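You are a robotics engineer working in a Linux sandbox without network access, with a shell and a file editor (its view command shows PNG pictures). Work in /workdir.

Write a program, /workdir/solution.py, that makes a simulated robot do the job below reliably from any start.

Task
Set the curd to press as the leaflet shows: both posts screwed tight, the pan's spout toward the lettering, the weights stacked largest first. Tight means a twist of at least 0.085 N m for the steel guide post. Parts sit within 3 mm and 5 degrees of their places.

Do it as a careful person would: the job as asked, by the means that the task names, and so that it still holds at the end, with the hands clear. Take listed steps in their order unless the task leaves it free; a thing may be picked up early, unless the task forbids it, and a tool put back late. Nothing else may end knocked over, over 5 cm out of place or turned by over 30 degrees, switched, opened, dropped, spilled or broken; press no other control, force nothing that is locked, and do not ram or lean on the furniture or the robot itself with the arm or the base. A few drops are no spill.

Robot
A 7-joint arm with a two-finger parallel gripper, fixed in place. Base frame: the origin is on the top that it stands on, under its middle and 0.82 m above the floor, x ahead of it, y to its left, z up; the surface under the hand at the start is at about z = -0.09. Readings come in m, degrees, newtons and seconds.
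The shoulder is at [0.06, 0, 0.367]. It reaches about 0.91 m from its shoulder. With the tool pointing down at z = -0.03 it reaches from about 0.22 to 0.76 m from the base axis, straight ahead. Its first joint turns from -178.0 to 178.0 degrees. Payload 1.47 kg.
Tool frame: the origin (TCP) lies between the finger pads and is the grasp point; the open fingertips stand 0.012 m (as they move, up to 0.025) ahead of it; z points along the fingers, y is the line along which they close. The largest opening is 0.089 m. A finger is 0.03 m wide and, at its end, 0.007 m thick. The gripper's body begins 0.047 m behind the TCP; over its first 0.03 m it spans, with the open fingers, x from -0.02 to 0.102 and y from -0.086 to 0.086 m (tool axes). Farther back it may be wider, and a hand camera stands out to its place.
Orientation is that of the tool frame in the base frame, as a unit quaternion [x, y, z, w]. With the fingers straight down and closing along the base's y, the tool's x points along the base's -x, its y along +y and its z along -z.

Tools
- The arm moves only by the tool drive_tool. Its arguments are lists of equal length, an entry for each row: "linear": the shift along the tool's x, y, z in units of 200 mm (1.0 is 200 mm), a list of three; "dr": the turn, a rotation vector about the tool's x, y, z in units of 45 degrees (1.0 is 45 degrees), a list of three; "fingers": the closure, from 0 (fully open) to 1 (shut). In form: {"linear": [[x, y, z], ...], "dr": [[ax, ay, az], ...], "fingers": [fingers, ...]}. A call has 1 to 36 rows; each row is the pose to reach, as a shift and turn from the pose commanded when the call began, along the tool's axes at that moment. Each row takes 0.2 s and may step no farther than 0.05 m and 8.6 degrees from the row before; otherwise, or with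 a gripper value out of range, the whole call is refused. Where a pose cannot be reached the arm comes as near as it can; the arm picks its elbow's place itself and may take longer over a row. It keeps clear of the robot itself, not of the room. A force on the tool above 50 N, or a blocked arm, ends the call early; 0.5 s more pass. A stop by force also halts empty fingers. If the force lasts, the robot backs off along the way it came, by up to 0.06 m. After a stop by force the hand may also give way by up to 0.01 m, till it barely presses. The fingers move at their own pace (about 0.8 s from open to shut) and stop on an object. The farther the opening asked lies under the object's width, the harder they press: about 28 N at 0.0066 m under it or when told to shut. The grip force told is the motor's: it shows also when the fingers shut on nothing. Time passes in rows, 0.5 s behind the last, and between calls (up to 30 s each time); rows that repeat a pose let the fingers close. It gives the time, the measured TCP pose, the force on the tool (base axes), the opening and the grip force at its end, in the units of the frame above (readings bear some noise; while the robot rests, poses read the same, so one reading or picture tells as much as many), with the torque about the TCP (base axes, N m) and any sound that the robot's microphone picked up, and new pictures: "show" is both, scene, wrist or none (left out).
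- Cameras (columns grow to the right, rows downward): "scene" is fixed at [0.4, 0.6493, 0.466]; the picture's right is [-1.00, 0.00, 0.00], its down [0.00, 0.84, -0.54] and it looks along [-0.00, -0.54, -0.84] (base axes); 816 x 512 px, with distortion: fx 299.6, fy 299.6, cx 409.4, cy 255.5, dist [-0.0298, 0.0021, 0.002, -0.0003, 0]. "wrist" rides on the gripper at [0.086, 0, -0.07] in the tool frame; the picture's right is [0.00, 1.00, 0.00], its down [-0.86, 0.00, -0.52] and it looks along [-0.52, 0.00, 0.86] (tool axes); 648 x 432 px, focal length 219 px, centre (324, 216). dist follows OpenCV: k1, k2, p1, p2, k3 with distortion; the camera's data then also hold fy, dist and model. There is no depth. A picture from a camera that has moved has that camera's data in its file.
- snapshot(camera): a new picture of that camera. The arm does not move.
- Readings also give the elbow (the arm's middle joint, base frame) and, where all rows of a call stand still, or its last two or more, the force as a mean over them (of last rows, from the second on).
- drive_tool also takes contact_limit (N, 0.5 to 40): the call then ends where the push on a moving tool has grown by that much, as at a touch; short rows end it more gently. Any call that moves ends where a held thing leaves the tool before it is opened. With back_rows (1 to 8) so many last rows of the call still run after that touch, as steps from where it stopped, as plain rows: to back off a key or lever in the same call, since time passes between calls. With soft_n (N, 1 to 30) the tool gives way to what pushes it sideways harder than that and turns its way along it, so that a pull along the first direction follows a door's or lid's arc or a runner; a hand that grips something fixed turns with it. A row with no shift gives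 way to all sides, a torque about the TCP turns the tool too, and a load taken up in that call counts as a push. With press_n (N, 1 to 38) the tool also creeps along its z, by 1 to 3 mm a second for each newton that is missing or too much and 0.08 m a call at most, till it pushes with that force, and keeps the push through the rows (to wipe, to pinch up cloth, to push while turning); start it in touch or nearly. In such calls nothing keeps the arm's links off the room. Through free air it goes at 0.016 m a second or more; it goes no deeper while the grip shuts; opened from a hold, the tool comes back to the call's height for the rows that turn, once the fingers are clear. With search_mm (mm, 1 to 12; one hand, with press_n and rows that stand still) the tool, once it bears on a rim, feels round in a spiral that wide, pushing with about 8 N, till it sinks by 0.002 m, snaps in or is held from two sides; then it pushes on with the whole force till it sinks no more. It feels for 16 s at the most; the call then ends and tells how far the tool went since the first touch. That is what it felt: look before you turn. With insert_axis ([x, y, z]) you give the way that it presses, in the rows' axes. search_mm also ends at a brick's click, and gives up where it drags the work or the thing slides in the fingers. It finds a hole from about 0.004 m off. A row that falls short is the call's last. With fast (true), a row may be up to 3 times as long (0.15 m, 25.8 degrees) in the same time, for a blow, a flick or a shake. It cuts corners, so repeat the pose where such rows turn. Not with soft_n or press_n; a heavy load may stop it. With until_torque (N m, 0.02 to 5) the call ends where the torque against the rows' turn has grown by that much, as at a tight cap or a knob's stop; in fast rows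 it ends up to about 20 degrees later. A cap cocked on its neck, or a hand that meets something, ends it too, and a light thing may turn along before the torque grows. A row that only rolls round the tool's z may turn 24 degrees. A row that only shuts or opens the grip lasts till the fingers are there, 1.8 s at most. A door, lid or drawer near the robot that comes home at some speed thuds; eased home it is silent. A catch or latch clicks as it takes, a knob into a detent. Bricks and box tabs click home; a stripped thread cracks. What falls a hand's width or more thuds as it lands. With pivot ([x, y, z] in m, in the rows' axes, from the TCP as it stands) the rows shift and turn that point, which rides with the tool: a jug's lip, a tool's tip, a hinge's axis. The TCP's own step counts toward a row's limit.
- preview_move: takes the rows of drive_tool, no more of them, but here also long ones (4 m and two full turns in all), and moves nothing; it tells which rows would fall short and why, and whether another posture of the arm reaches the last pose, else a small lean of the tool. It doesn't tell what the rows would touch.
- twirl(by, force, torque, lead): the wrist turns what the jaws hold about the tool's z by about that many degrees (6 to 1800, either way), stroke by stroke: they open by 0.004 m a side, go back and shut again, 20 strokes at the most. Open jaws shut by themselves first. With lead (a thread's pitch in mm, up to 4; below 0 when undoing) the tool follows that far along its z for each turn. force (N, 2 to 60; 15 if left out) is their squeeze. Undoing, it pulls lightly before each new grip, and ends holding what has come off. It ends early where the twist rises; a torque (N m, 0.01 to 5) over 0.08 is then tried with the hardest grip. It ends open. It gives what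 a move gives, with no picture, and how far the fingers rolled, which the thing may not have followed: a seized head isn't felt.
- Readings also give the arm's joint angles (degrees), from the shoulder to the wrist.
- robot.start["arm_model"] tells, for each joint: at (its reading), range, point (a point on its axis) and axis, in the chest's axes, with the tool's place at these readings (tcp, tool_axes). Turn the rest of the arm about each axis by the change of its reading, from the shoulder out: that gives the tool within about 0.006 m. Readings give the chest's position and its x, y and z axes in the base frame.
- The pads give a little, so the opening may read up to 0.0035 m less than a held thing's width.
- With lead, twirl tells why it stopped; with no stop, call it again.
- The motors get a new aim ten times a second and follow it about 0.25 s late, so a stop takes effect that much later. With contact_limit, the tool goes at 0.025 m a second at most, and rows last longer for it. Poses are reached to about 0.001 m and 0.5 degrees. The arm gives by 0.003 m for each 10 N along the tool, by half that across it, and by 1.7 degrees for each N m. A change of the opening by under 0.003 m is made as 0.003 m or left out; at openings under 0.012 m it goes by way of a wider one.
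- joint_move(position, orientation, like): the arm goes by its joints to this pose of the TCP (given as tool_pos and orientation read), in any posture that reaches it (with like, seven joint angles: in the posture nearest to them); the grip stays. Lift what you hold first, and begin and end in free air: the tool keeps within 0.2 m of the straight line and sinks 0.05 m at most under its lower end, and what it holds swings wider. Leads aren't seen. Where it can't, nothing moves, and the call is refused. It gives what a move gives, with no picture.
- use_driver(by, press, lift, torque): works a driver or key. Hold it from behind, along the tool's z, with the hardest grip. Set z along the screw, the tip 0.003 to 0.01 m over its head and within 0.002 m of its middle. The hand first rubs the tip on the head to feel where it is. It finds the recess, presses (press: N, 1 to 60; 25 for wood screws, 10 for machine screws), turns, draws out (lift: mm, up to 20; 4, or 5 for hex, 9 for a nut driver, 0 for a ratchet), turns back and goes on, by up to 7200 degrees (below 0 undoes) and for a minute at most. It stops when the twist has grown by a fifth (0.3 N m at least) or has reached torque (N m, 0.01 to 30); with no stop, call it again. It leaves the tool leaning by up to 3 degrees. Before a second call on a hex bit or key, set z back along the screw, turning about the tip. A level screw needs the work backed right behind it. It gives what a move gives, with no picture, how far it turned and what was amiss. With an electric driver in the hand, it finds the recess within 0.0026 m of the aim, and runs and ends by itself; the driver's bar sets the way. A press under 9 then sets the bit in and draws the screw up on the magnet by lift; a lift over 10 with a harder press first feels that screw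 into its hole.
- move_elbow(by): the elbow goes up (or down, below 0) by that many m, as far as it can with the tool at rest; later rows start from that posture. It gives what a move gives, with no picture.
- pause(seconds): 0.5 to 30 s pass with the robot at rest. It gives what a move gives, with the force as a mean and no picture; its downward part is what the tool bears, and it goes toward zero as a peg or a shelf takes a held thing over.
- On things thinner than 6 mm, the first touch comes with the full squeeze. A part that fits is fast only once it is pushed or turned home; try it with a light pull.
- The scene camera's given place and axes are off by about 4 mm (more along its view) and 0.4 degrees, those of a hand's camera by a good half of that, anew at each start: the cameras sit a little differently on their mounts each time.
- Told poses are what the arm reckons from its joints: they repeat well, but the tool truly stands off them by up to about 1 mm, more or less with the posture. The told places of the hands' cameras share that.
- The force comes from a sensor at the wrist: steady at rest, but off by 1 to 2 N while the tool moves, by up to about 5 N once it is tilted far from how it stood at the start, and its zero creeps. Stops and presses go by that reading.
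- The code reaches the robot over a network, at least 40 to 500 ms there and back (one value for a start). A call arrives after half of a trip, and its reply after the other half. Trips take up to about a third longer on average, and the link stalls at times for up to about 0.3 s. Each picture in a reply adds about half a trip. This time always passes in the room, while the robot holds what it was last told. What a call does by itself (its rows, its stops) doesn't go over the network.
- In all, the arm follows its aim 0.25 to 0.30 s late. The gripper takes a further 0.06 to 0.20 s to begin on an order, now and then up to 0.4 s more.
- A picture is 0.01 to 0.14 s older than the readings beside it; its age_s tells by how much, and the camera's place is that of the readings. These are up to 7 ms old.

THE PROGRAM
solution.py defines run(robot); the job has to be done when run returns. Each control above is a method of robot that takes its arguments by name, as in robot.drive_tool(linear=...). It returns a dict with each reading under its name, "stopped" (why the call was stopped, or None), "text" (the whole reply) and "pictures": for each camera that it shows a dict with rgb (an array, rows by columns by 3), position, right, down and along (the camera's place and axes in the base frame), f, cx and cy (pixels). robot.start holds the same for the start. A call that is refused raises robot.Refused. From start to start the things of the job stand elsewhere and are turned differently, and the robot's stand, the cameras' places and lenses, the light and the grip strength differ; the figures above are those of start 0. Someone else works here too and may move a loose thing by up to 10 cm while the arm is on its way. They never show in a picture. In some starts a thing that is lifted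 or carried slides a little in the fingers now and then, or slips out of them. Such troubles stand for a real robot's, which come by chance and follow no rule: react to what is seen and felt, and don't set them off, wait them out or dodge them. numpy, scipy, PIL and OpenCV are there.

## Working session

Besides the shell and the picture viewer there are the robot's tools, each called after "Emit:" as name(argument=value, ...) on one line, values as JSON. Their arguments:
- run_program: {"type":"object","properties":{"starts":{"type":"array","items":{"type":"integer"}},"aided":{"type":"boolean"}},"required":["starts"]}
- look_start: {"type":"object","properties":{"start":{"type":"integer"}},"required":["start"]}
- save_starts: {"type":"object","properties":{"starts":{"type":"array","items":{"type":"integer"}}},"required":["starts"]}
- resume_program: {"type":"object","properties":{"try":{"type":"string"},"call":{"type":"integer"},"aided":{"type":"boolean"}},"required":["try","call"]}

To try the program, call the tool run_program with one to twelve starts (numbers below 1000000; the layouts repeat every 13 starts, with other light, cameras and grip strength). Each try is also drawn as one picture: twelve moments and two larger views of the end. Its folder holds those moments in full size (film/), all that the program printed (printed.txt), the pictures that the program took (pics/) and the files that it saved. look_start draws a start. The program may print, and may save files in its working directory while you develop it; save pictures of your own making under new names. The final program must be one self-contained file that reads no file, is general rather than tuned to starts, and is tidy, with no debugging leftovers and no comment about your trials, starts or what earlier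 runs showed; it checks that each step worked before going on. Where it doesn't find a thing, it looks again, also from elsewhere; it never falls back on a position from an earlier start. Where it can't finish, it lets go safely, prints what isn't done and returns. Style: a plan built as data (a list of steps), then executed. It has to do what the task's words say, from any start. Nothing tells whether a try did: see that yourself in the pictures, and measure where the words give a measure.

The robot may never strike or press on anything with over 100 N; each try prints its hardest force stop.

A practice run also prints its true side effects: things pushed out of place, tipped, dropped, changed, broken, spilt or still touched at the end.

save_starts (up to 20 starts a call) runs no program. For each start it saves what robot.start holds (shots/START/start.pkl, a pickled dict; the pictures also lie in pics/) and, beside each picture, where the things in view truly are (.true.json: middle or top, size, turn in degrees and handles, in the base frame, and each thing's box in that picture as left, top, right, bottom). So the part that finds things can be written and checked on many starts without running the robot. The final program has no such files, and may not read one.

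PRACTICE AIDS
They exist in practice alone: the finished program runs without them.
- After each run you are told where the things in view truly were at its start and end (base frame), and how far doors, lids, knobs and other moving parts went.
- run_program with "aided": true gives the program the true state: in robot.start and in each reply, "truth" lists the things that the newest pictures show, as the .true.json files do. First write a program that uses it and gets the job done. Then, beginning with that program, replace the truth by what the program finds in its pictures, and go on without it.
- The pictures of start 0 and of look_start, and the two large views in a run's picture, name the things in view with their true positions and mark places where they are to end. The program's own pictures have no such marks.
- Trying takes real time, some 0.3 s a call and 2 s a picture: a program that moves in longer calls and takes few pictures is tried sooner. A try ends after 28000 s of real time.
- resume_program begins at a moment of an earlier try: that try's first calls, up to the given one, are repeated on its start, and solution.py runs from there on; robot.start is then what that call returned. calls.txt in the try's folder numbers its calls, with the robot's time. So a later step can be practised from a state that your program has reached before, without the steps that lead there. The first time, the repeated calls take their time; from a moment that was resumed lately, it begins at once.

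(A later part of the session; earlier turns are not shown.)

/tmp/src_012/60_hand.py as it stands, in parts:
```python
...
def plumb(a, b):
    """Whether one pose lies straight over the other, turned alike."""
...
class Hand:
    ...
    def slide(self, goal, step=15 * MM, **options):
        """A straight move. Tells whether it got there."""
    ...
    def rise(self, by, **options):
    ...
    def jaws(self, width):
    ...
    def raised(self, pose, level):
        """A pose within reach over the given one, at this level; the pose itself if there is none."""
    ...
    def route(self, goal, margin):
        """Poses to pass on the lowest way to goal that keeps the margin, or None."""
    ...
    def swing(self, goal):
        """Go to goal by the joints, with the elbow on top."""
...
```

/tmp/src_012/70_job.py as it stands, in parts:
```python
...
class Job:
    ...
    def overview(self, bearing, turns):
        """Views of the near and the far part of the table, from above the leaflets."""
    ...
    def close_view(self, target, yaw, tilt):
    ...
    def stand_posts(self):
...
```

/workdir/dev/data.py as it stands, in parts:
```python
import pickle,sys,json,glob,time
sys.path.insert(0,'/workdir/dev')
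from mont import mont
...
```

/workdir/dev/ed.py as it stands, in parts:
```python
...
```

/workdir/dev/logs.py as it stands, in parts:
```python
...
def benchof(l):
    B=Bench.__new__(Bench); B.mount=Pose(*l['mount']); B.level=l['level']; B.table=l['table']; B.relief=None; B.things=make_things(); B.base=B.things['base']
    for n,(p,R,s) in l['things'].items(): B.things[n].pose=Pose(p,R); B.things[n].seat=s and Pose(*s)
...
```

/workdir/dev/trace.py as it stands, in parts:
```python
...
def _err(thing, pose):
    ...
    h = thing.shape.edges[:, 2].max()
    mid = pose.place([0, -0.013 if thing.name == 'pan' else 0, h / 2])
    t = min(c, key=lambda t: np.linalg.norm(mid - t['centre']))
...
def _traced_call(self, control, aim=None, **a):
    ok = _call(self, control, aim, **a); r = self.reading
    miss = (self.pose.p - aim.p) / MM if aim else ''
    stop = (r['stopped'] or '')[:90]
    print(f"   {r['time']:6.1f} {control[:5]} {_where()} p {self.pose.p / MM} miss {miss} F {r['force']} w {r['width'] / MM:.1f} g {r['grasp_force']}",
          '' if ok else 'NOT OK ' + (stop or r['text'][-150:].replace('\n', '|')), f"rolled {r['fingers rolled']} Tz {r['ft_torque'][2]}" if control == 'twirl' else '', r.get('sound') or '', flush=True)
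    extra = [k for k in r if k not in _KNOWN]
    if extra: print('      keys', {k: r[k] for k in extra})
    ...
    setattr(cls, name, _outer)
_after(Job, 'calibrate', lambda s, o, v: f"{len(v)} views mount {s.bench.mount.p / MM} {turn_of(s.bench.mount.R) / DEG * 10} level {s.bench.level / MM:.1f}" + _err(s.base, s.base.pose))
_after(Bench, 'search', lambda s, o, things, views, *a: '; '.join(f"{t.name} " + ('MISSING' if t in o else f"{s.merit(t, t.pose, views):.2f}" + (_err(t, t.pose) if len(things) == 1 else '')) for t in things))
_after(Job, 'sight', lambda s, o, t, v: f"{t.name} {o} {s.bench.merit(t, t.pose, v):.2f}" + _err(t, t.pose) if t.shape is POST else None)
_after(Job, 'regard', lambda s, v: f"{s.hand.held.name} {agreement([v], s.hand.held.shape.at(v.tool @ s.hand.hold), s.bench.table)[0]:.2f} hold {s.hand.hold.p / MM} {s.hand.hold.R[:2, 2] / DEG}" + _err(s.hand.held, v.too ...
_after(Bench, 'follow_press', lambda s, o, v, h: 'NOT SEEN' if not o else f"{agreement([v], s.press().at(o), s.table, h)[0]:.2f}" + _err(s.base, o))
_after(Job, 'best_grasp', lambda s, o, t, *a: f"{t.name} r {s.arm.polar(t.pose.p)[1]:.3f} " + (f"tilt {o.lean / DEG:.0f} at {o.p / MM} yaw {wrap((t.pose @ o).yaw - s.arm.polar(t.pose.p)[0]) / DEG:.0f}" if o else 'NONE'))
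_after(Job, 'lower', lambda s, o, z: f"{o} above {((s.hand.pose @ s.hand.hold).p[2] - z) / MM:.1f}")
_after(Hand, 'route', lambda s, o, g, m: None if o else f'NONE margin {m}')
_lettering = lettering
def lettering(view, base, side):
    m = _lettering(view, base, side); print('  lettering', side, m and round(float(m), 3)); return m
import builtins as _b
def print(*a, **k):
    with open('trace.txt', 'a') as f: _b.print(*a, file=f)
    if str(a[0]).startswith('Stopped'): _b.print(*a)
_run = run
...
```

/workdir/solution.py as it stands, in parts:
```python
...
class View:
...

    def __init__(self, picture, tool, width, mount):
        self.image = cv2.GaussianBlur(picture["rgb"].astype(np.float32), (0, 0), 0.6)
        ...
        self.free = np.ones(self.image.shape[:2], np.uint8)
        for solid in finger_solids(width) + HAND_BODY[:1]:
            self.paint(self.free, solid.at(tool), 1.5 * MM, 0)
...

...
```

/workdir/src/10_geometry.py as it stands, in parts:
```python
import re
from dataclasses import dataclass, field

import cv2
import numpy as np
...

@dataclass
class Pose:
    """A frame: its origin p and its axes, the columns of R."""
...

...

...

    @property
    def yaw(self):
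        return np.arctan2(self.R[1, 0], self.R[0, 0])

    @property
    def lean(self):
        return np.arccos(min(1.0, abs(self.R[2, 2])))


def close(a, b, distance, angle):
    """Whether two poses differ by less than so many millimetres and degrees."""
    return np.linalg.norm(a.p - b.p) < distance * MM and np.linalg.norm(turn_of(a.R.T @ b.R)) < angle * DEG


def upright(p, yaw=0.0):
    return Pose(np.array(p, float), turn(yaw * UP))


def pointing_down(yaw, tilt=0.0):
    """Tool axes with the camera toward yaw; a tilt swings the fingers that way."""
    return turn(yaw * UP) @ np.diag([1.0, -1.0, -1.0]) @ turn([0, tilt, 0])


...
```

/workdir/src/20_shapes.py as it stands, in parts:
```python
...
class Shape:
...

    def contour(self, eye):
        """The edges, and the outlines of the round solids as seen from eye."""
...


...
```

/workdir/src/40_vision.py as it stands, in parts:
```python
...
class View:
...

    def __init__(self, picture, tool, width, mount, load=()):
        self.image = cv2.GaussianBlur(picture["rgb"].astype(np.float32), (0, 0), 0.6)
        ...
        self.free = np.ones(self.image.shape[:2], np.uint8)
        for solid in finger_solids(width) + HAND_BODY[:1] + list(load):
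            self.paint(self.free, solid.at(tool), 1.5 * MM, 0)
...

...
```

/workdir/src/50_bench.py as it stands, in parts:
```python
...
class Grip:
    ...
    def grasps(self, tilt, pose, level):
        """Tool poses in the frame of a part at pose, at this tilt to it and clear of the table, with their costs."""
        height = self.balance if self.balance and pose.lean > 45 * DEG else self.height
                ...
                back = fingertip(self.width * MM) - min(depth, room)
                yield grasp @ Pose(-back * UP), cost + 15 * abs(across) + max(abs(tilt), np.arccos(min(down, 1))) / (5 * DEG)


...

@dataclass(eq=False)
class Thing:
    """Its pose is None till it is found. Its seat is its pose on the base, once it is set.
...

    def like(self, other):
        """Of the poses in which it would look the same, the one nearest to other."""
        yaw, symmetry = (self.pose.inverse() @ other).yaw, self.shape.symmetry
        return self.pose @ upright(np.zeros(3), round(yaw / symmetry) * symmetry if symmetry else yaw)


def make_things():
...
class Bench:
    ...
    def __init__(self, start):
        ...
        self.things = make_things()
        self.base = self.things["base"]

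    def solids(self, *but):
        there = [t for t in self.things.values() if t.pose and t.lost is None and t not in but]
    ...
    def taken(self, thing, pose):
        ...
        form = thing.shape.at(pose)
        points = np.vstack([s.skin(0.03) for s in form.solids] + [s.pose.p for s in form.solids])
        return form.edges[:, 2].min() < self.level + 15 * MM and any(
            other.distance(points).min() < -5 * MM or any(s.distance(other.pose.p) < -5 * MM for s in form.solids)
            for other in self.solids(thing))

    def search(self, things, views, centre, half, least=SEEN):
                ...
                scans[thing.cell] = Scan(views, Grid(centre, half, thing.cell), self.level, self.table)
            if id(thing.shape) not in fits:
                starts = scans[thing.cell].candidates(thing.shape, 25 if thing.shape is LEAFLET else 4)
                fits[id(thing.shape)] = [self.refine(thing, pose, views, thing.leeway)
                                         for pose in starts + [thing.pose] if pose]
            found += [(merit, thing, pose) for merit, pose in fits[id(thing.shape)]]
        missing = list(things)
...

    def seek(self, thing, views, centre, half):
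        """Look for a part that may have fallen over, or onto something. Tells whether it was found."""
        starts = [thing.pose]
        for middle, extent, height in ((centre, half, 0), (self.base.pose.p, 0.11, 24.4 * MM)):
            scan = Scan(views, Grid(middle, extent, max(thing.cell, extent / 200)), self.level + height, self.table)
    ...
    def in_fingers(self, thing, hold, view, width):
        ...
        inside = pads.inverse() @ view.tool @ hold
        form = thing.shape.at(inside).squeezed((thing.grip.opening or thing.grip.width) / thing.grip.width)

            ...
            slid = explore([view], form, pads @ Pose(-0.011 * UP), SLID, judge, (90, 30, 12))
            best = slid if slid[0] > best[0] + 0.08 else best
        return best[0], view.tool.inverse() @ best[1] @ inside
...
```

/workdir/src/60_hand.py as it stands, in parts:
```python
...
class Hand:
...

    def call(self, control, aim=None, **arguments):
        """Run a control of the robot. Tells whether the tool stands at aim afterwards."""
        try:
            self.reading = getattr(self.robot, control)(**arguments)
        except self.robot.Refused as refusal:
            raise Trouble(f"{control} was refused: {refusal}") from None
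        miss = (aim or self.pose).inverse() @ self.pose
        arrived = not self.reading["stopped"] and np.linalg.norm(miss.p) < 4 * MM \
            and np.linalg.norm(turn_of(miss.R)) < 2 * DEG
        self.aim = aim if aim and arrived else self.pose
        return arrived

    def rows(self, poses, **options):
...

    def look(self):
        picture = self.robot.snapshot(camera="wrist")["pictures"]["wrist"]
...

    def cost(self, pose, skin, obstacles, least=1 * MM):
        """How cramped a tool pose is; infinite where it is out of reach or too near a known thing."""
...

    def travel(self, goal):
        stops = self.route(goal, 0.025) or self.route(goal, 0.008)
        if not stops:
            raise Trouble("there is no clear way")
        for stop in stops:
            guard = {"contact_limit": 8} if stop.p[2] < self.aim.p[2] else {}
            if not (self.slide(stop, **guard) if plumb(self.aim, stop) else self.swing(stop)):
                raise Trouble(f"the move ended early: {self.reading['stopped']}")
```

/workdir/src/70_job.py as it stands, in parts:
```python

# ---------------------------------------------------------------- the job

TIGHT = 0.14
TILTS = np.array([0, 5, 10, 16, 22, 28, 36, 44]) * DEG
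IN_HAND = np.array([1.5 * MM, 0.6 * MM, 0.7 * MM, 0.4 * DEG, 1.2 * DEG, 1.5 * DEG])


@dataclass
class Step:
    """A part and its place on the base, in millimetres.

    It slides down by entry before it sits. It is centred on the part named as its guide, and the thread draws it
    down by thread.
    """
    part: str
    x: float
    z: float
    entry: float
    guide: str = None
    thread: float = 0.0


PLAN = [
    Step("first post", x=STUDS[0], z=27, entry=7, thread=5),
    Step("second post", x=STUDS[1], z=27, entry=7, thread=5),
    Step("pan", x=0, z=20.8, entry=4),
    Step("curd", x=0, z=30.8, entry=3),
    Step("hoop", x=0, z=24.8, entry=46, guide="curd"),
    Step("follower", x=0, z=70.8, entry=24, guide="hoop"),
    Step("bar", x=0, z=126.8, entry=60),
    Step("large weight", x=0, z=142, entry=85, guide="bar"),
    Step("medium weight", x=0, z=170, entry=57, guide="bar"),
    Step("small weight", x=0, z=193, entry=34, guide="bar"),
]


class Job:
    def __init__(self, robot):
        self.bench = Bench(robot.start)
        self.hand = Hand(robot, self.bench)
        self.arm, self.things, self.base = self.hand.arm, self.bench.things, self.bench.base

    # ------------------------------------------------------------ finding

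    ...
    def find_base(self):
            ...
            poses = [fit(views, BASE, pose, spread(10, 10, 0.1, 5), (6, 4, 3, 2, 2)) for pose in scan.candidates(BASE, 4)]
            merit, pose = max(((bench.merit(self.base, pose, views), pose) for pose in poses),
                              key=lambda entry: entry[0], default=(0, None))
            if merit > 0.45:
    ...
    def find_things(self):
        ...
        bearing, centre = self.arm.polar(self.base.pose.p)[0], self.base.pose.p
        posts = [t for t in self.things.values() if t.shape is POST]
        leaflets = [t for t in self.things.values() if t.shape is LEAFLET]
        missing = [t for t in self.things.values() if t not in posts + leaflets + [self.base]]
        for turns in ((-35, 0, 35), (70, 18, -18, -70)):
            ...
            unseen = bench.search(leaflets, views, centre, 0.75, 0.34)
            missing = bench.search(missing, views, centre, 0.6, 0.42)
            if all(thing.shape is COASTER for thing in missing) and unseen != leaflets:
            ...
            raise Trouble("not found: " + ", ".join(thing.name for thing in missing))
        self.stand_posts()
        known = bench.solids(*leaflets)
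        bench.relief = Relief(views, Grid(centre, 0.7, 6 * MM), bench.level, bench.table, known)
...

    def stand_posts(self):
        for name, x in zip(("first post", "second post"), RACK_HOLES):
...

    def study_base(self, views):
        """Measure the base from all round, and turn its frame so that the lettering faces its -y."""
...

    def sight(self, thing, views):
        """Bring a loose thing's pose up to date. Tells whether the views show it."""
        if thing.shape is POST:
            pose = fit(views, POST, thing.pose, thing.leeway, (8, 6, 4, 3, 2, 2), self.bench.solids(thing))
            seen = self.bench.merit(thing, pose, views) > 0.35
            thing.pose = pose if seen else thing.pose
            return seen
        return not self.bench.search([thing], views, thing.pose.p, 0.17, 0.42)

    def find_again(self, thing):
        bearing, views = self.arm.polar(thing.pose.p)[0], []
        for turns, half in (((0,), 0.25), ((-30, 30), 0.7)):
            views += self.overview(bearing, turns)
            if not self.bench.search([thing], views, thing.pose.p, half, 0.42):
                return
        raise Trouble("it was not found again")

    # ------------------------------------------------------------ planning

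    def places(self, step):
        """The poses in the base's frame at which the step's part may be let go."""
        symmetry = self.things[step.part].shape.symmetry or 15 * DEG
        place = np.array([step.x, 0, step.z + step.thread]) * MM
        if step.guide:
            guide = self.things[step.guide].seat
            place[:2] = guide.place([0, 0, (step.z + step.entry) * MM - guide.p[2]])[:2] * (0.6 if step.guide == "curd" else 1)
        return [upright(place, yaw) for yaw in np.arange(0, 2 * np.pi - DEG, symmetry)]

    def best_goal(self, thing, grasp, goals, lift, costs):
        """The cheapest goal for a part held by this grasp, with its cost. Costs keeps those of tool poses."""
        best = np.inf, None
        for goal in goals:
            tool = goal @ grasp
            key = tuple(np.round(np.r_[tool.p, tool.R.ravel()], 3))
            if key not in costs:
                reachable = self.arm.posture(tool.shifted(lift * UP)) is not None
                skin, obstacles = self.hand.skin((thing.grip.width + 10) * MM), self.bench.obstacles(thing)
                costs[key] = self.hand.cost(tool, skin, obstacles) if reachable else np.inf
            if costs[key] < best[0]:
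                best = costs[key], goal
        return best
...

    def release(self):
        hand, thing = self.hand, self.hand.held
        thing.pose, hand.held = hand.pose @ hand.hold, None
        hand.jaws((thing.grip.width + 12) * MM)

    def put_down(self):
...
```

```bash
cd /workdir && cat > /tmp/edit1.py <<'EOF'
import sys; sys.path.insert(0,'/workdir/dev')
from ed import sub
# vision: no load mask
sub('40_vision.py', "def __init__(self, picture, tool, width, mount, load=()):", "def __init__(self, picture, tool, width, mount):")
sub('40_vision.py', "HAND_BODY[:1] + list(load):", "HAND_BODY[:1]:")
# shapes: like
sub('20_shapes.py', '''    def contour(self, eye):''', '''    def like(self, pose, other):
        """Of the poses in which it looks as at pose, the one nearest to other."""
        yaw = (pose.inverse() @ other).yaw
        return pose @ upright(np.zeros(3), round(yaw / self.symmetry) * self.symmetry if self.symmetry else yaw)

    def contour(self, eye):''')
sub('50_bench.py', '''
    def like(self, other):
        """Of the poses in which it would look the same, the one nearest to other."""
        yaw, symmetry = (self.pose.inverse() @ other).yaw, self.shape.symmetry
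        return self.pose @ upright(np.zeros(3), round(yaw / symmetry) * symmetry if symmetry else yaw)
''', '')
sub('50_bench.py', '''    @property
    def approach(self):
        return min(OPEN, (self.width + 21) * MM)
''', '''    @property
    def approach(self):
        return min(OPEN, (self.width + 21) * MM)

    @property
    def parting(self):
        return (self.width + 12) * MM

    @property
    def shut(self):
        return self.opening or self.width
''')
sub('50_bench.py', "squeezed((thing.grip.opening or thing.grip.width) / thing.grip.width)", "squeezed(thing.grip.shut / thing.grip.width)")
sub('50_bench.py', "            best = slid if slid[0] > best[0] + 0.08 else best", "            if slid[0] > best[0] + 0.08 and not close(slid[1], pads, 3, 3):\n                best = slid")
sub('50_bench.py', '''        self.base = self.things["base"]
''', '''        self.base, self.rack = self.things["base"], self.things["rack"]

    def all_of(self, form):
        return [thing for thing in self.things.values() if thing.shape is form]

    def rack_holes(self):
        return [upright(self.rack.pose.place([x * MM, 0, 8 * MM])) for x in RACK_HOLES]
''')
sub('50_bench.py', '''        points = np.vstack([s.skin(0.03) for s in form.solids] + [s.pose.p for s in form.solids])
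''', '''        points = np.vstack([s.skin(0.03) for s in form.solids] + [s.pose.p for s in form.solids])
        nested = {POST: [self.rack], RACK: self.all_of(POST)}.get(thing.shape, [])
''')
sub('50_bench.py', "            for other in self.solids(thing))", "            for other in self.solids(thing, *nested))")
sub('20_shapes.py', "@dataclass\nclass Shape:", "@dataclass(eq=False)\nclass Shape:")
sub('50_bench.py', '''            if id(thing.shape) not in fits:
                starts = scans[thing.cell].candidates(thing.shape, 25 if thing.shape is LEAFLET else 4)
                fits[id(thing.shape)] = [self.refine(thing, pose, views, thing.leeway)
                                         for pose in starts + [thing.pose] if pose]
            found += [(merit, thing, pose) for merit, pose in fits[id(thing.shape)]]''', '''            if thing.shape not in fits:
                starts = scans[thing.cell].candidates(thing.shape, 25 if thing.shape is LEAFLET else 4)
                fits[thing.shape] = [self.refine(thing, pose, views, thing.leeway) for pose in starts + [thing.pose] if pose]
            found += [(merit, thing, pose) for merit, pose in fits[thing.shape]]''')
sub('50_bench.py', '''    def seek(self, thing, views, centre, half):
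        """Look for a part that may have fallen over, or onto something. Tells whether it was found."""
        starts = [thing.pose]
''', '''    def seek(self, thing, views, centre, half, hints):
        """Look for a part that may have fallen over, or onto something. Tells whether it was found."""
        starts = [thing.pose] + hints
''')
EOF
python3 /tmp/edit1.py && python3 - <<'EOF'
import sys; sys.path.insert(0,'/workdir/dev')
from ed import sub
sub('60_hand.py', '''    def call(self, control, aim=None, **arguments):
        """Run a control of the robot. Tells whether the tool stands at aim afterwards."""
        try:
            self.reading = getattr(self.robot, control)(**arguments)
        except self.robot.Refused as refusal:
            raise Trouble(f"{control} was refused: {refusal}") from None
        miss = (aim or self.pose).inverse() @ self.pose
        arrived = not self.reading["stopped"] and np.linalg.norm(miss.p) < 4 * MM \\
            and np.linalg.norm(turn_of(miss.R)) < 2 * DEG
        self.aim = aim if aim and arrived else self.pose
        return arrived
''', '''    @property
    def stopped(self):
        return self.reading["stopped"] or ""

    @property
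    def empty(self):
        return self.width < 1 * MM or self.reading["grasp_force"] < 0.6 or "left the tool" in self.stopped

    def call(self, control, aim=None, **arguments):
        """Run a control of the robot. Tells whether the tool stands at aim afterwards."""
        try:
            self.reading = getattr(self.robot, control)(**arguments)
        except self.robot.Refused as refusal:
            raise Trouble(f"{control} was refused: {refusal}") from None
        arrived = bool(aim) and not self.stopped and close(aim, self.pose, 4, 2)
        self.aim = aim if arrived else self.pose
        if self.held and self.empty:
            self.held.lost = (self.pose @ self.hold).p
            self.release()
            raise Trouble("it slipped out of the fingers")
        return arrived
''')
sub('60_hand.py', '''    def look(self):''', '''    def release(self):
        thing, self.held = self.held, None
        self.jaws(thing.grip.parting)

    def look(self):''')
sub('60_hand.py', '''    def travel(self, goal):
        stops = self.route(goal, 0.025) or self.route(goal, 0.008)
        if not stops:
            raise Trouble("there is no clear way")
        for stop in stops:
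            guard = {"contact_limit": 8} if stop.p[2] < self.aim.p[2] else {}
            if not (self.slide(stop, **guard) if plumb(self.aim, stop) else self.swing(stop)):
                raise Trouble(f"the move ended early: {self.reading['stopped']}")
''', '''    def stops(self, goal):
        for margin in (0.035, 0.02, 0.008):
            stops = self.route(goal, margin)
            if stops:
                return stops
        raise Trouble("there is no clear way")

    def go(self, stop):
        """One leg of a route; short legs and those straight down stop at a touch."""
        if plumb(self.aim, stop) and stop.p[2] > self.aim.p[2]:
            arrived = self.slide(stop)
        elif plumb(self.aim, stop) or close(self.aim, stop, 40, 15):
            arrived = self.slide(stop, step=5 * MM, contact_limit=6)
        else:
            arrived = self.swing(stop)
        if not arrived:
            raise Trouble("a move ended early")

    def travel(self, goal):
        for stop in self.stops(goal):
            self.go(stop)
''')
s=open('/workdir/src/70_job.py').read()
head=s[s.index('class Job:'):s.index('    def sight(')]
head=head.replace('''        self.arm, self.things, self.base = self.hand.arm, self.bench.things, self.bench.base
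''','''        self.arm, self.things, self.base = self.hand.arm, self.bench.things, self.bench.base
        self.done, self.tries = set(), Counter()
''').replace('''for pose in poses),
                              key=lambda entry: entry[0], default=(0, None))''','''for pose in poses), key=mark, default=(0, None))''').replace('''        posts = [t for t in self.things.values() if t.shape is POST]
        leaflets = [t for t in self.things.values() if t.shape is LEAFLET]
''','''        posts, leaflets = bench.all_of(POST), bench.all_of(LEAFLET)
''').replace("centre, 0.6, 0.42)","centre, 0.6)").replace('''        self.stand_posts()
''','''        for post, hole in zip(posts, bench.rack_holes()):
            post.pose = hole
''')
a=head.index('    def stand_posts'); b=head.index('    def study_base')
head=head[:a]+head[b:]
new='''

# ---------------------------------------------------------------- the job

@dataclass(frozen=True)
class Step:
    """An action on a part, after which its foot is at x and z on the base, in millimetres.

    It slides down by entry before it sits, centred on the part that is named as its guide.
    """
    action: str
    part: str
    x: float
    z: float
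    entry: float = 0
    guide: str = None

    @property
    def lift(self):
        return (self.entry + 30) * MM


PLAN = [
    Step("place", "first post", x=STUDS[0], z=32, entry=7),
    Step("tighten", "first post", x=STUDS[0], z=27),
    Step("place", "second post", x=STUDS[1], z=32, entry=7),
    Step("tighten", "second post", x=STUDS[1], z=27),
    Step("place", "pan", x=0, z=20.3, entry=4.5),
    Step("place", "curd", x=0, z=30.1, entry=3.5),
    Step("place", "hoop", x=0, z=25.2, entry=46, guide="curd"),
    Step("place", "follower", x=0, z=69.3, entry=25.5, guide="hoop"),
    Step("place", "bar", x=0, z=126.2, entry=60.5),
    Step("place", "large weight", x=0, z=141.5, entry=85, guide="bar"),
    Step("place", "medium weight", x=0, z=169.1, entry=57.5, guide="bar"),
    Step("place", "small weight", x=0, z=192.4, entry=34, guide="bar"),
]

TRIES = 8
TIGHT, PITCH, THREAD = 0.14, 1.25, 1100  # N m; mm; degrees that a post turns at the least before it is down
TILTS = np.array([0, 5, 10, 16, 22, 28, 36, 45, 54, 68]) * DEG
NUDGES = np.array([(0, 0, 0)] * 3 + [(1.2, 0, 0), (-0.6, 1, 0), (-0.6, -1, 0)]) * MM


'''+head+'''    def sight(self, thing, views):
        """Bring a loose part's pose up to date. Tells whether the views show it."""
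        if thing.shape is not POST:
            return not self.bench.search([thing], views, thing.pose.p, 0.17)
        merit, pose = self.bench.refine(thing, thing.pose, views, thing.leeway)
        thing.pose = pose if merit > 0.33 else thing.pose
        return merit > 0.33

    def find_again(self, thing, hints):
        """Look for a lost part, first about where it was lost and then all over the table."""
        bench, bearing, views = self.bench, self.arm.polar(thing.lost)[0], []
        self.hand.jaws(OPEN)
        for turns, half in (((-10, 10), 0.25), ((35, -35), 0.6), ((-70, 70), 0.8)):
            views += self.overview(bearing, turns)
            if thing.shape is POST:
                bench.search([bench.rack], views, bench.rack.pose.p, 0.2)
            if bench.seek(thing, views, thing.lost, half, hints + (bench.rack_holes() if thing.shape is POST else [])):
                return
        raise Trouble("it was not found again")

    def find_press(self):
        """Look for the base about where it was."""
        bench, old = self.bench, self.base.pose
        views = self.overview(self.arm.polar(old.p)[0], (-15, 15))
        found = Scan(views, Grid(old.p, 0.2, self.base.cell), bench.level, bench.table).candidates(BASE, 4)
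        if not bench.follow_press(views, [old] + [BASE.like(pose, old) for pose in found]):
            raise Trouble("the press was not found again")

    def regard(self):
        """Measure how the part sits in the fingers. Returns the view."""
        hand, view = self.hand, self.hand.look()
        merit, hold = self.bench.in_fingers(hand.held, hand.hold, view, hand.width)
        if merit < 0.2:
            raise Trouble("it is not seen in the fingers")
        hand.hold = hold
        return view

    def seated(self, step, views):
        """Whether the views show the step's part in its place. If so, its seat is noted."""
        bench, thing = self.bench, self.things[step.part]
        press = bench.follow_press(views, [self.base.pose], thing.form.solids)
        if not press:
            return False
        others, place = bench.solids(thing), upright(np.array([step.x, 0, step.z]) * MM)
        start = upright(np.r_[thing.pose.p[:2], press.p[2] + place.p[2]], thing.pose.yaw)
        pose = fit(views, thing.shape, start, spread(2, 0.5, 0.5, 2), (6, 4, 3, 2, 2), others)
        seat = press.inverse() @ pose
        if agreement(views, thing.shape.at(pose), bench.table, others)[0] < 0.35 \\
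                or not close(thing.shape.like(seat, place), place, 2.5, 3.5):
            return False
        thing.pose, thing.seat = pose, seat
        return True

    def check(self, step, views=()):
        """Whether the step's part is in its place; where the given views leave doubt, it is looked at from elsewhere."""
        top = self.things[step.part].form.middle
        return bool(views) and self.seated(step, views) or any(
            views and self.seated(step, views) for aside in (-40, 40)
            for views in [self.close_view(top, self.arm.polar(top)[0] + aside * DEG, 0)])

    # ------------------------------------------------------------ planning

    def goals(self, step):
        """The poses at which the step's part may be let go."""
        symmetry = self.things[step.part].shape.symmetry or 15 * DEG
        place = np.array([step.x, 0, step.z]) * MM
        if step.guide:
            guide = self.things[step.guide]
            mouth = guide.seat.place([0, 0, (step.z + step.entry) * MM - guide.seat.p[2]])
            place[:2] = mouth[:2] * (0.6 if guide.grip.opening else 1)
        return [self.base.pose @ upright(place, yaw) for yaw in np.arange(0, 2 * np.pi - DEG, symmetry)]

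    def free_places(self, thing):
        """Poses for a part on bare table, well within reach and near where it is."""
        bench, bearings = self.bench, self.arm.polar(self.base.pose.p)[0] + np.arange(-80, 81, 1.5) * DEG
        middle = np.array([self.arm.at_polar(bearing, distance, bench.level)
                           for distance in np.arange(0.27, 0.71, 0.01) for bearing in bearings])
        room = np.min([bench.relief.room(middle)] + [s.distance(middle) for s in bench.solids(thing) + STAND], axis=0)
        room -= thing.shape.radius
        merit = np.minimum(room, 0.04) - 0.05 * np.linalg.norm(middle - thing.pose.p, axis=1)
        if room[merit.argmax()] < 0:
            raise Trouble("there is no free place on the table")
        return [upright(middle[merit.argmax()], yaw * DEG) for yaw in range(0, 360, 15)]

    def best_goal(self, thing, grasp, goals, lift, least, costs):
        """The cheapest goal for a part held by this grasp, after its cost. Costs keeps those of tool poses."""
        best = np.inf, None
        for goal in goals:
            tool = goal @ grasp
            key = tuple(np.round(np.r_[tool.p, tool.R.ravel()], 3))
            if key not in costs:
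                reachable = self.arm.posture(tool.shifted(lift * UP)) is not None
                skin, obstacles = self.hand.skin(thing.grip.parting - 2 * MM), self.bench.obstacles(thing)
                costs[key] = self.hand.cost(tool, skin, obstacles, least) if reachable else np.inf
            best = min(best, (costs[key], goal), key=mark)
        return best

    def best_grasp(self, thing, goals, lift):
        """A tool pose in the part's frame that fits both where it is and at one of the goals, or None."""
        skin, obstacles = self.hand.skin(thing.grip.approach), self.bench.obstacles()
        best, costs = (np.inf, None), {}
        grasps = [entry for tilt in np.r_[TILTS, -TILTS[1:]] for entry in thing.grip.grasps(tilt, thing.pose, self.bench.level)]
        for cost, grasp in sorted(grasps, key=mark):
            tool = thing.pose @ grasp
            if cost < best[0]:
                cost += self.hand.cost(tool, skin, obstacles, 1 * MM)
            if cost < best[0] and self.arm.posture(tool.shifted(0.05 * UP)) is not None:
                cost += self.best_goal(thing, grasp, goals, lift, 1.5 * MM, costs)[0]
                best = min(best, (cost, grasp), key=mark)
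        return best[1]

    # ------------------------------------------------------------ handling

    def reach_for(self, thing, grasp):
        """Bring the open fingers round a part by eye. Tells whether it stayed where it was."""
        hand, planned = self.hand, thing.pose
        hand.jaws(thing.grip.approach)
        hand.travel(hand.raised(planned @ grasp, (planned @ grasp).p[2] + 0.09))
        for above in (0.04, 0):
            if not self.sight(thing, [hand.look()]):
                thing.lost = thing.pose.p
                raise Trouble("it is not where it was")
            thing.pose = thing.shape.like(thing.pose, planned)
            if not close(thing.pose, planned, 12, 10):
                return False
            if not hand.slide((thing.pose @ grasp).shifted(above * UP), step=4 * MM, contact_limit=5):
                raise Trouble("the fingers did not get round it")
        return True

    def take(self, thing, goals, lift):
        """Pick a part up by a grasp that fits a goal or, failing that, a free place on the table."""
        hand = self.hand
        for _ in range(4):
            grasp = self.best_grasp(thing, goals, lift) or self.best_grasp(thing, self.free_places(thing), 0.03)
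            if not grasp:
                thing.lost = thing.pose.p
                raise Trouble("there is no way to grasp it")
            if self.reach_for(thing, grasp):
                break
        else:
            raise Trouble("it does not stay put")
        hand.jaws(thing.grip.opening * MM)
        if hand.empty or abs(hand.width / MM - thing.grip.shut) > min(4, 0.7 * thing.grip.shut):
            hand.jaws(thing.grip.approach)
            raise Trouble("the fingers did not close on it")
        hand.held, hand.hold = thing, grasp.inverse()
        hand.rise(0.045 if thing.pose.p[2] < self.bench.level + 0.015 else max(lift - 0.02, 0.045), step=5 * MM, contact_limit=12)
        self.regard()
        return close(hand.hold, grasp.inverse(), 6, 5)

    def carry(self, goals, lift):
        """Take the held part to lift over the best of the goals. Returns that goal; None if none fits the way it is held."""
        hand = self.hand
        for _ in range(4):
            hold = hand.hold
            _, goal = self.best_goal(hand.held, hold.inverse(), goals, lift, 0.5 * MM, {})
            if not goal:
                return None
            for stop in hand.stops((goal @ hold.inverse()).shifted(lift * UP)):
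                hand.go(stop)
                self.regard()
                if not close(hand.hold, hold, 4, 3):
                    break
            else:
                return goal
        raise Trouble("it keeps sliding in the fingers")

    def align(self, place, offset):
        """Steer the held part by eye to an offset from a place on the base. Returns that place; None if the part slid."""
        hand, hold = self.hand, self.hand.hold
        for _ in range(4):
            view = self.regard()
            if not close(hand.hold, hold, 4, 3):
                return None
            press = self.bench.follow_press([view], [self.base.pose], hand.held.shape.at(view.tool @ hand.hold).solids)
            if not press:
                self.find_press()
                return None
            over = (press @ place @ hand.hold.inverse()).shifted(offset)
            settled = close(over, hand.pose, 3, 2)
            hand.slide(over, step=4 * MM, contact_limit=5)
            if settled:
                return press @ place
        return None

    def lower(self, z):
        """Lower the held part till it bears. Tells whether its foot is then at height z; if not, it is lifted again."""
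        hand = self.hand

        def above():
            return (hand.pose @ hand.hold).p[2] - z

        start = above()
        for _ in range(5):
            before = above()
            for level, step in ((max(start - 0.009, 0.004), 1.2 * MM), (0.004, 4 * MM), (-0.005, 0.7 * MM)):
                if above() > level + MM and not hand.rise(level - above(), step=step, contact_limit=3):
                    break
            if above() < 2.5 * MM or above() > before - MM:
                break
        if -3.5 * MM < above() < 2.5 * MM:
            return True
        hand.rise(start + 0.004 - above(), step=5 * MM, contact_limit=12)
        return False

    def insert(self, step):
        """Bring the held part over its place by eye, then lower it by feel. Tells whether it went in."""
        for nudge in NUDGES:
            goal = self.carry(self.goals(step), step.lift)
            if not goal:
                return False
            goal = self.align(self.base.pose.inverse() @ goal, nudge + (step.entry + 4) * MM * UP)
            if goal and self.lower(goal.p[2]):
                return True
        return False

    def put_down(self, places=()):
        """Set the held part at one of the places, or else on bare table."""
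        hand, thing = self.hand, self.hand.held
        goal = self.carry(places, 0.04) or self.carry(self.free_places(thing), 0.03)
        if not goal:
            raise Trouble("it cannot be put down")
        hand.slide((goal @ hand.hold.inverse()).shifted(0.008 * UP), step=4 * MM, contact_limit=3)
        if not self.lower(goal.p[2]):
            raise Trouble("it does not come to rest")
        thing.pose = goal
        hand.release()
        hand.rise(0.05)

    def withdraw(self, thing):
        """Lift the open fingers off a part. Returns the view from there."""
        self.hand.rise(max(thing.form.edges[:, 2].max() + 0.05 - self.hand.pose.p[2], 0.04))
        return [self.hand.look()]

    # ------------------------------------------------------------ the actions; each tells whether its step is done

    def place(self, step):
        hand, thing = self.hand, self.things[step.part]
        if thing.lost is not None:
            goal = self.goals(step)[0]
            self.find_again(thing, [goal])
            if close(thing.shape.like(thing.pose, goal), goal, 5, 8) and self.check(step):
                return True
        if not hand.held and not self.take(thing, self.goals(step), step.lift) and thing.pose.lean < 5 * DEG:
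            self.put_down([thing.pose] * int(thing.pose.p[2] < self.bench.level + 0.015))
            return False
        if not self.insert(step):
            self.put_down()
            return False
        thing.pose = hand.pose @ hand.hold
        hand.release()
        if not self.check(step, self.withdraw(thing)):
            thing.lost = thing.pose.p
            raise Trouble("it does not sit right")
        return True

    def screw(self):
        """Turn what the fingers are round till it is tight. Where it binds early, it is backed off once and run in anew."""
        hand, rolled, backed = self.hand, 0, False
        for _ in range(5):
            hand.call("twirl", by=1800, force=15, torque=TIGHT, lead=PITCH)
            rolled += hand.reading["fingers rolled"]
            slip = re.search(r"too hard.* about ([\\d.]+) N m", hand.stopped)
            if "torque asked for" in hand.stopped or slip and float(slip[1]) >= 0.1:
                if rolled > THREAD or backed:
                    return True
                backed = True
                hand.call("twirl", by=-200, force=30, lead=-PITCH)
        return False

    def tighten(self, step):
        hand, post = self.hand, self.things[step.part]
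        axis = upright(np.r_[post.pose.place(0.15 * UP)[:2], post.pose.p[2]])
        skin, obstacles = hand.skin(post.grip.parting), self.bench.obstacles(post)
        tool = min((axis @ grasp for _, grasp in post.grip.grasps(0, axis, self.bench.level)),
                   key=lambda pose: hand.cost(pose, skin, obstacles, 1 * MM))
        hand.jaws(post.grip.parting)
        hand.travel(tool.shifted(0.05 * UP))
        if not hand.slide(tool, step=4 * MM, contact_limit=5):
            raise Trouble("the fingers did not get round it")
        tight = self.screw()
        hand.jaws(post.grip.parting)
        post.seat = None
        if not self.check(step, self.withdraw(post)):
            if tight:
                post.seat = self.base.pose.inverse() @ post.pose
            else:
                post.lost = post.pose.p
            raise Trouble("it does not stand on its stud")
        return tight

    # ------------------------------------------------------------ working through the plan

    @property
    def left(self):
        return [step for step in PLAN if step not in self.done or not self.things[step.part].seat]

    def attempt(self, step):
        self.tries[step] += 1
        try:
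            if getattr(self, step.action)(step):
                self.done.add(step)
        except Trouble as trouble:
            print(f"{step.action} {step.part}: {trouble}")
            self.back_off()

    def back_off(self):
        with suppress(Trouble):
            self.hand.rise(0.05, step=5 * MM, contact_limit=12)

    def let_go(self):
        """Leave what is held on the table or, failing that, on what lies below it."""
        hand = self.hand
        for _ in range(2):
            with suppress(Trouble):
                if hand.held:
                    self.put_down()
        with suppress(Trouble):
            if hand.held:
                hand.rise(self.bench.level - hand.pose.p[2], step=3 * MM, contact_limit=3)
                hand.release()
        self.back_off()


def run(robot):
    job = Job(robot)
    try:
        job.survey()
    except Trouble as trouble:
        print(f"survey: {trouble}")
    else:
        while job.left and job.tries[job.left[0]] < TRIES:
            job.attempt(job.left[0])
    job.let_go()
    if job.left:
        print("Not done: " + ", ".join(f"{step.action} {step.part}" for step in job.left))
'''
open('/workdir/src/70_job.py','w').write(new)
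sub('10_geometry.py','import re\nfrom dataclasses','import re\nfrom collections import Counter\nfrom contextlib import suppress\nfrom dataclasses')
sub('50_bench.py','''                yield grasp @ Pose(-back * UP), cost + 15 * abs(across) + max(abs(tilt), np.arccos(min(down, 1))) / (5 * DEG)''',
'''                slant = max(abs(tilt), np.arccos(min(down, 1)))
                yield cost + 15 * abs(across) + slant / (5 * DEG), grasp @ Pose(-back * UP)''')
sub('50_bench.py',"clear of the table, with their costs.","clear of the table, after their costs.")
sub('60_hand.py',"def cost(self, pose, skin, obstacles, least=1 * MM):","def cost(self, pose, skin, obstacles, least):")
EOF
./build.sh; wc solution.py
```

```text
 1587  9000 74877 solution.py
```

```bash
cd /workdir && python3 - <<'EOF'
import sys; sys.path.insert(0,'/workdir/dev')
from ed import sub
J='70_job.py'
sub(J,'''        """Measure how the part sits in the fingers. Returns the view."""
        hand, view = self.hand, self.hand.look()
        merit, hold = self.bench.in_fingers(hand.held, hand.hold, view, hand.width)
        if merit < 0.2:
            raise Trouble("it is not seen in the fingers")
        hand.hold = hold
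        return view
''','''        """Measure how the part sits in the fingers. Returns the view, if it shows the part."""
        hand, view = self.hand, self.hand.look()
        merit, hold = self.bench.in_fingers(hand.held, hand.hold, view, hand.width)
        if merit < 0.25:
            return None
        hand.hold = hold
        return view
''')
sub(J,'''        top = self.things[step.part].form.middle
        return bool(views) and self.seated(step, views) or any(
            views and self.seated(step, views) for aside in (-40, 40)
            for views in [self.close_view(top, self.arm.polar(top)[0] + aside * DEG, 0)])
''','''        middle = self.things[step.part].form.middle
        for aside in (0, -40, 40):
            views = views or self.close_view(middle, self.arm.polar(middle)[0] + aside * DEG, 0)
            if views and self.seated(step, views):
                return True
            views = ()
        return False
''')
sub(J,'''        """Pick a part up by a grasp that fits a goal or, failing that, a free place on the table."""''',
'''        """Pick a part up, by a grasp that fits a goal or else a free place. Tells whether it stayed so in the fingers."""''')
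sub(J,'''        hand.held, hand.hold = thing, grasp.inverse()
        hand.rise(0.045 if thing.pose.p[2] < self.bench.level + 0.015 else max(lift - 0.02, 0.045), step=5 * MM, contact_limit=12)
        self.regard()
        return close(hand.hold, grasp.inverse(), 6, 5)
''','''        hand.held, hand.hold = thing, grasp.inverse()
        hand.rise(0.045 if self.bench.stands(thing) else max(lift - 0.02, 0.045), step=5 * MM, contact_limit=12)
        if "force" in hand.stopped:
            hand.slide(thing.pose @ grasp, step=3 * MM)
            hand.release()
            raise Trouble("it does not come up")
        return bool(self.regard()) and close(hand.hold, grasp.inverse(), 6, 5)
''')
sub(J,'''            if not close(hand.hold, hold, 4, 3):
                return None
            press''','''            if not view or not close(hand.hold, hold, 4, 3):
                return None
            press''')
sub(J,'''        if not hand.held and not self.take(thing, self.goals(step), step.lift) and thing.pose.lean < 5 * DEG:
            self.put_down([thing.pose] * int(thing.pose.p[2] < self.bench.level + 0.015))
''','''        if not hand.held and not self.take(thing, self.goals(step), step.lift) and self.bench.stands(thing):
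            self.put_down([thing.pose])
''')
sub(J,"        thing.pose = goal\n","        thing.pose, thing.leeway = goal, ON_TABLE\n")
sub(J,'''        post.seat = None
        if not self.check(step, self.withdraw(post)):
            if tight:
                post.seat = self.base.pose.inverse() @ post.pose
            else:
                post.lost = post.pose.p
            raise Trouble("it does not stand on its stud")
''','''        post.seat = upright(np.r_[post.seat.p[:2], step.z * MM])
        if not self.check(step, self.withdraw(post)):
            if not tight:
                post.seat, post.lost = None, post.pose.p
            raise Trouble("it does not stand on its stud")
''')
sub('50_bench.py','''    def solids(self, *but):''','''    def stands(self, thing):
        """Whether a part is upright and down on the table, its stand or its rack."""
        return thing.pose.lean < 8 * DEG and thing.pose.p[2] < self.level + 15 * MM

    def solids(self, *but):''')
s=open('/workdir/dev/trace.py').read()
a=s.index("_after(Job, 'calibrate'"); b=s.index("_lettering = lettering")
s=s[:a]+'''_after(Job, 'calibrate', lambda s, o, v: f"{len(v)} views mount {s.bench.mount.p / MM} {turn_of(s.bench.mount.R) / DEG * 10} level {s.bench.level / MM:.1f}" + _err(s.base, s.base.pose))
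_after(Bench, 'search', lambda s, o, things, views, *a: '; '.join(f"{t.name} " + ('MISSING' if t in o else f"{s.merit(t, t.pose, views):.2f}" + (_err(t, t.pose) if len(things) == 1 else '')) for t in things))
_after(Bench, 'seek', lambda s, o, t, v, *a: f"{t.name} {o} {s.merit(t, t.pose, v):.2f} at {t.pose.p / MM} loose {t.leeway is ANYHOW}" + _err(t, t.pose))
_after(Job, 'sight', lambda s, o, t, v: f"{t.name} {o} {s.bench.merit(t, t.pose, v):.2f}" + _err(t, t.pose) if t.shape is POST else None)
_after(Bench, 'in_fingers', lambda s, o, t, h, v, w: f"{t.name} {o[0]:.2f} hold {o[1].p / MM} {o[1].R[:2, 2] / DEG}" + _err(t, v.tool @ o[1]) + ('' if close(o[1], h, 4, 3) else ' SLID'))
_after(Bench, 'follow_press', lambda s, o, v, st, h=(): 'NOT SEEN' if not o else f"{agreement(v, s.press().at(o), s.table, h)[0]:.2f}" + _err(s.base, o))
_after(Job, 'best_grasp', lambda s, o, t, *a: f"{t.name} r {s.arm.polar(t.pose.p)[1]:.3f} " + (f"tilt {o.lean / DEG:.0f} at {o.p / MM} yaw {wrap((t.pose @ o).yaw - s.arm.polar(t.pose.p)[0]) / DEG:.0f}" if o else 'NONE'))
_after(Job, 'lower', lambda s, o, z: f"{o} above {((s.hand.pose @ s.hand.hold).p[2] - z) / MM:.1f}")
_after(Job, 'seated', lambda s, o, st, v: (lambda t: f"{t.name} {o} " + (f"seat {t.seat.p / MM - (st.x, 0, st.z)} {agreement(v, t.form, s.bench.table, s.bench.solids(t))[0]:.2f}" if o else '') + _err(t, t.pose))(s.things[st.part]))
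_after(Job, 'attempt', lambda s, o, st: f"{st.action} {st.part} try {s.tries[st]} {'done' if st in s.done else 'NOT DONE'} t={s.hand.reading['time']:.0f}")
_after(Hand, 'route', lambda s, o, g, m: None if o or m > 0.01 else f'NONE margin {m}')
'''+s[b:]
s=s.replace("mid = pose.place([0, -0.013 if thing.name == 'pan' else 0, h / 2])","mid = pose.place([0, -0.013 if thing.name == 'pan' else 0, h / 2])")
s=s.replace("    ok = _call(self, control, aim, **a); r = self.reading\n","    try: ok = _call(self, control, aim, **a)\n    except Trouble as e: print(f'   TROUBLE in {control} {_where()}: {e}'); raise\n    r = self.reading\n")
s=s.replace("'' if ok else 'NOT OK ' + (stop or r['text'][-150:].replace('\\n', '|'))","'' if ok else 'NOT OK ' + (stop.replace('the force on the tool changed by as much as was asked; the commanded pose now lies', 'FORCE')[:70] or 'short')")
s=s.replace("extra = [k for k in r if k not in _KNOWN]","extra = [k for k in r if k not in _KNOWN and not k.startswith('stopped')]")
s=s.replace("startswith('Stopped')","startswith(('Not done', 'survey'))")
open('/workdir/dev/trace.py','w').write(s)
EOF
cat > /tmp/t_survey.py <<'EOF'
exec(open('/workdir/dev/data.py').read())
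for k,V,T,tab,lv in surveys(range(0,12,2) if sys.argv[1]=='a' else range(1,12,2),['012_start25'] if sys.argv[1]=='a' else ['012_start19']):
    B=Bench.__new__(Bench); B.mount=V[0].mount; B.level=lv; B.table=tab; B.relief=None; B.things=make_things(); B.base=B.things['base']; B.rack=B.things['rack']
    B.base.pose=T['base']; t0=time.time()
    un=B.search(B.all_of(LEAFLET),V,B.base.pose.p,0.75,0.34)
    th=[t for t in B.things.values() if t.shape not in (POST,LEAFLET,BASE)]
    mi=B.search(th,V,B.base.pose.p,0.6)
    out=[]
    for t in th+B.all_of(LEAFLET):
        key={'curd stand':'coaster'}.get(t.name,t.name.split()[0])
        e=np.hypot(*(t.pose.p-T[key].p)[:2])/MM if t.pose and key in T else -1
        out.append(f"{key[:4]} "+(f"{B.merit(t,t.pose,V):.2f}"+(f"/{e:.0f}!" if e>3 else '') if t.pose else 'MISS'))
    print(k,' '.join(out),'%.0fs'%(time.time()-t0),flush=True)
EOF
cp /tmp/t_survey.py dev/t_survey.py; sed -i "s/B.base=B.things\['base'\]$/B.base=B.things['base']; B.rack=B.things['rack']/" dev/logs.py
export OMP_NUM_THREADS=1; (./py.sh dev/t_survey.py a & ./py.sh dev/t_survey.py b; wait) 2>&1 | tail -20; ./build.sh trace
```

```text
1 rack 0.69 coas 0.82 pan 0.63 curd 0.77 hoop 0.80 foll 0.64 bar 0.77 larg 0.69 medi 0.74 smal 0.84 leaf 0.66 othe MISS 11s
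0 rack 0.70 coas 0.75 pan 0.60 curd 0.76 hoop 0.79 foll 0.58 bar 0.74 larg 0.84 medi 0.78 smal 0.78 leaf 0.76 othe 0.76 12s
2 rack 0.67 coas 0.76 pan 0.63 curd 0.67 hoop 0.77 foll 0.59 bar 0.70 larg 0.76 medi 0.70 smal 0.67 leaf 0.69/550! othe 0.46 11s
3 rack 0.73 coas 0.86 pan 0.55 curd 0.74 hoop 0.64 foll 0.54 bar 0.74 larg 0.81 medi 0.79 smal 0.70 leaf 0.64 othe 0.61 12s
4 rack 0.67 coas 0.83 pan 0.53 curd 0.76 hoop 0.70 foll 0.51 bar 0.72 larg 0.78 medi 0.79 smal 0.74 leaf 0.73/459! othe 0.63 10s
5 rack 0.61 coas 0.76 pan 0.57 curd 0.76 hoop 0.80 foll 0.61 bar 0.75 larg 0.81 medi 0.80 smal 0.84 leaf 0.78/520! othe 0.74 11s
6 rack 0.68 coas 0.78 pan 0.58 curd 0.79 hoop 0.67 foll 0.57 bar 0.65 larg 0.84 medi 0.75 smal 0.77 leaf 0.63/6! othe 0.61 10s
7 rack 0.61 coas 0.74 pan 0.53 curd 0.63 hoop 0.78 foll 0.62 bar 0.79 larg 0.77 medi 0.63 smal 0.82 leaf 0.78/552! othe 0.62 11s
8 rack 0.70 coas 0.78 pan 0.60 curd 0.79 hoop 0.77 foll 0.51/3! bar 0.72 larg 0.79 medi 0.81 smal 0.79 leaf 0.78 othe 0.74 12s
9 rack 0.66 coas 0.78 pan 0.65 curd 0.74 hoop 0.80 foll 0.58 bar 0.77 larg 0.83 medi 0.77 smal 0.79 leaf 0.71 othe 0.63 10s
10 rack 0.72 coas 0.83 pan 0.56 curd 0.78 hoop 0.73 foll 0.60 bar 0.78 larg 0.79 medi 0.76 smal 0.77 leaf 0.73 othe 0.50 11s
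11 rack 0.65 coas 0.83 pan 0.65 curd 0.81 hoop 0.74 foll 0.62 bar 0.75 larg 0.84 medi 0.78 smal 0.75 leaf 0.75 othe 0.74 11s
012_start19 rack 0.63 coas 0.87 pan 0.62 curd 0.79 hoop 0.71 foll 0.59 bar 0.79 larg 0.84 medi 0.83 smal 0.74 leaf 0.67/6! othe MISS 10s
012_start25 rack 0.61 coas 0.82 pan 0.63 curd 0.76 hoop 0.70 foll 0.59 bar 0.75 larg 0.79 medi 0.82 smal 0.79 leaf 0.74/584! othe 0.56 12s
```

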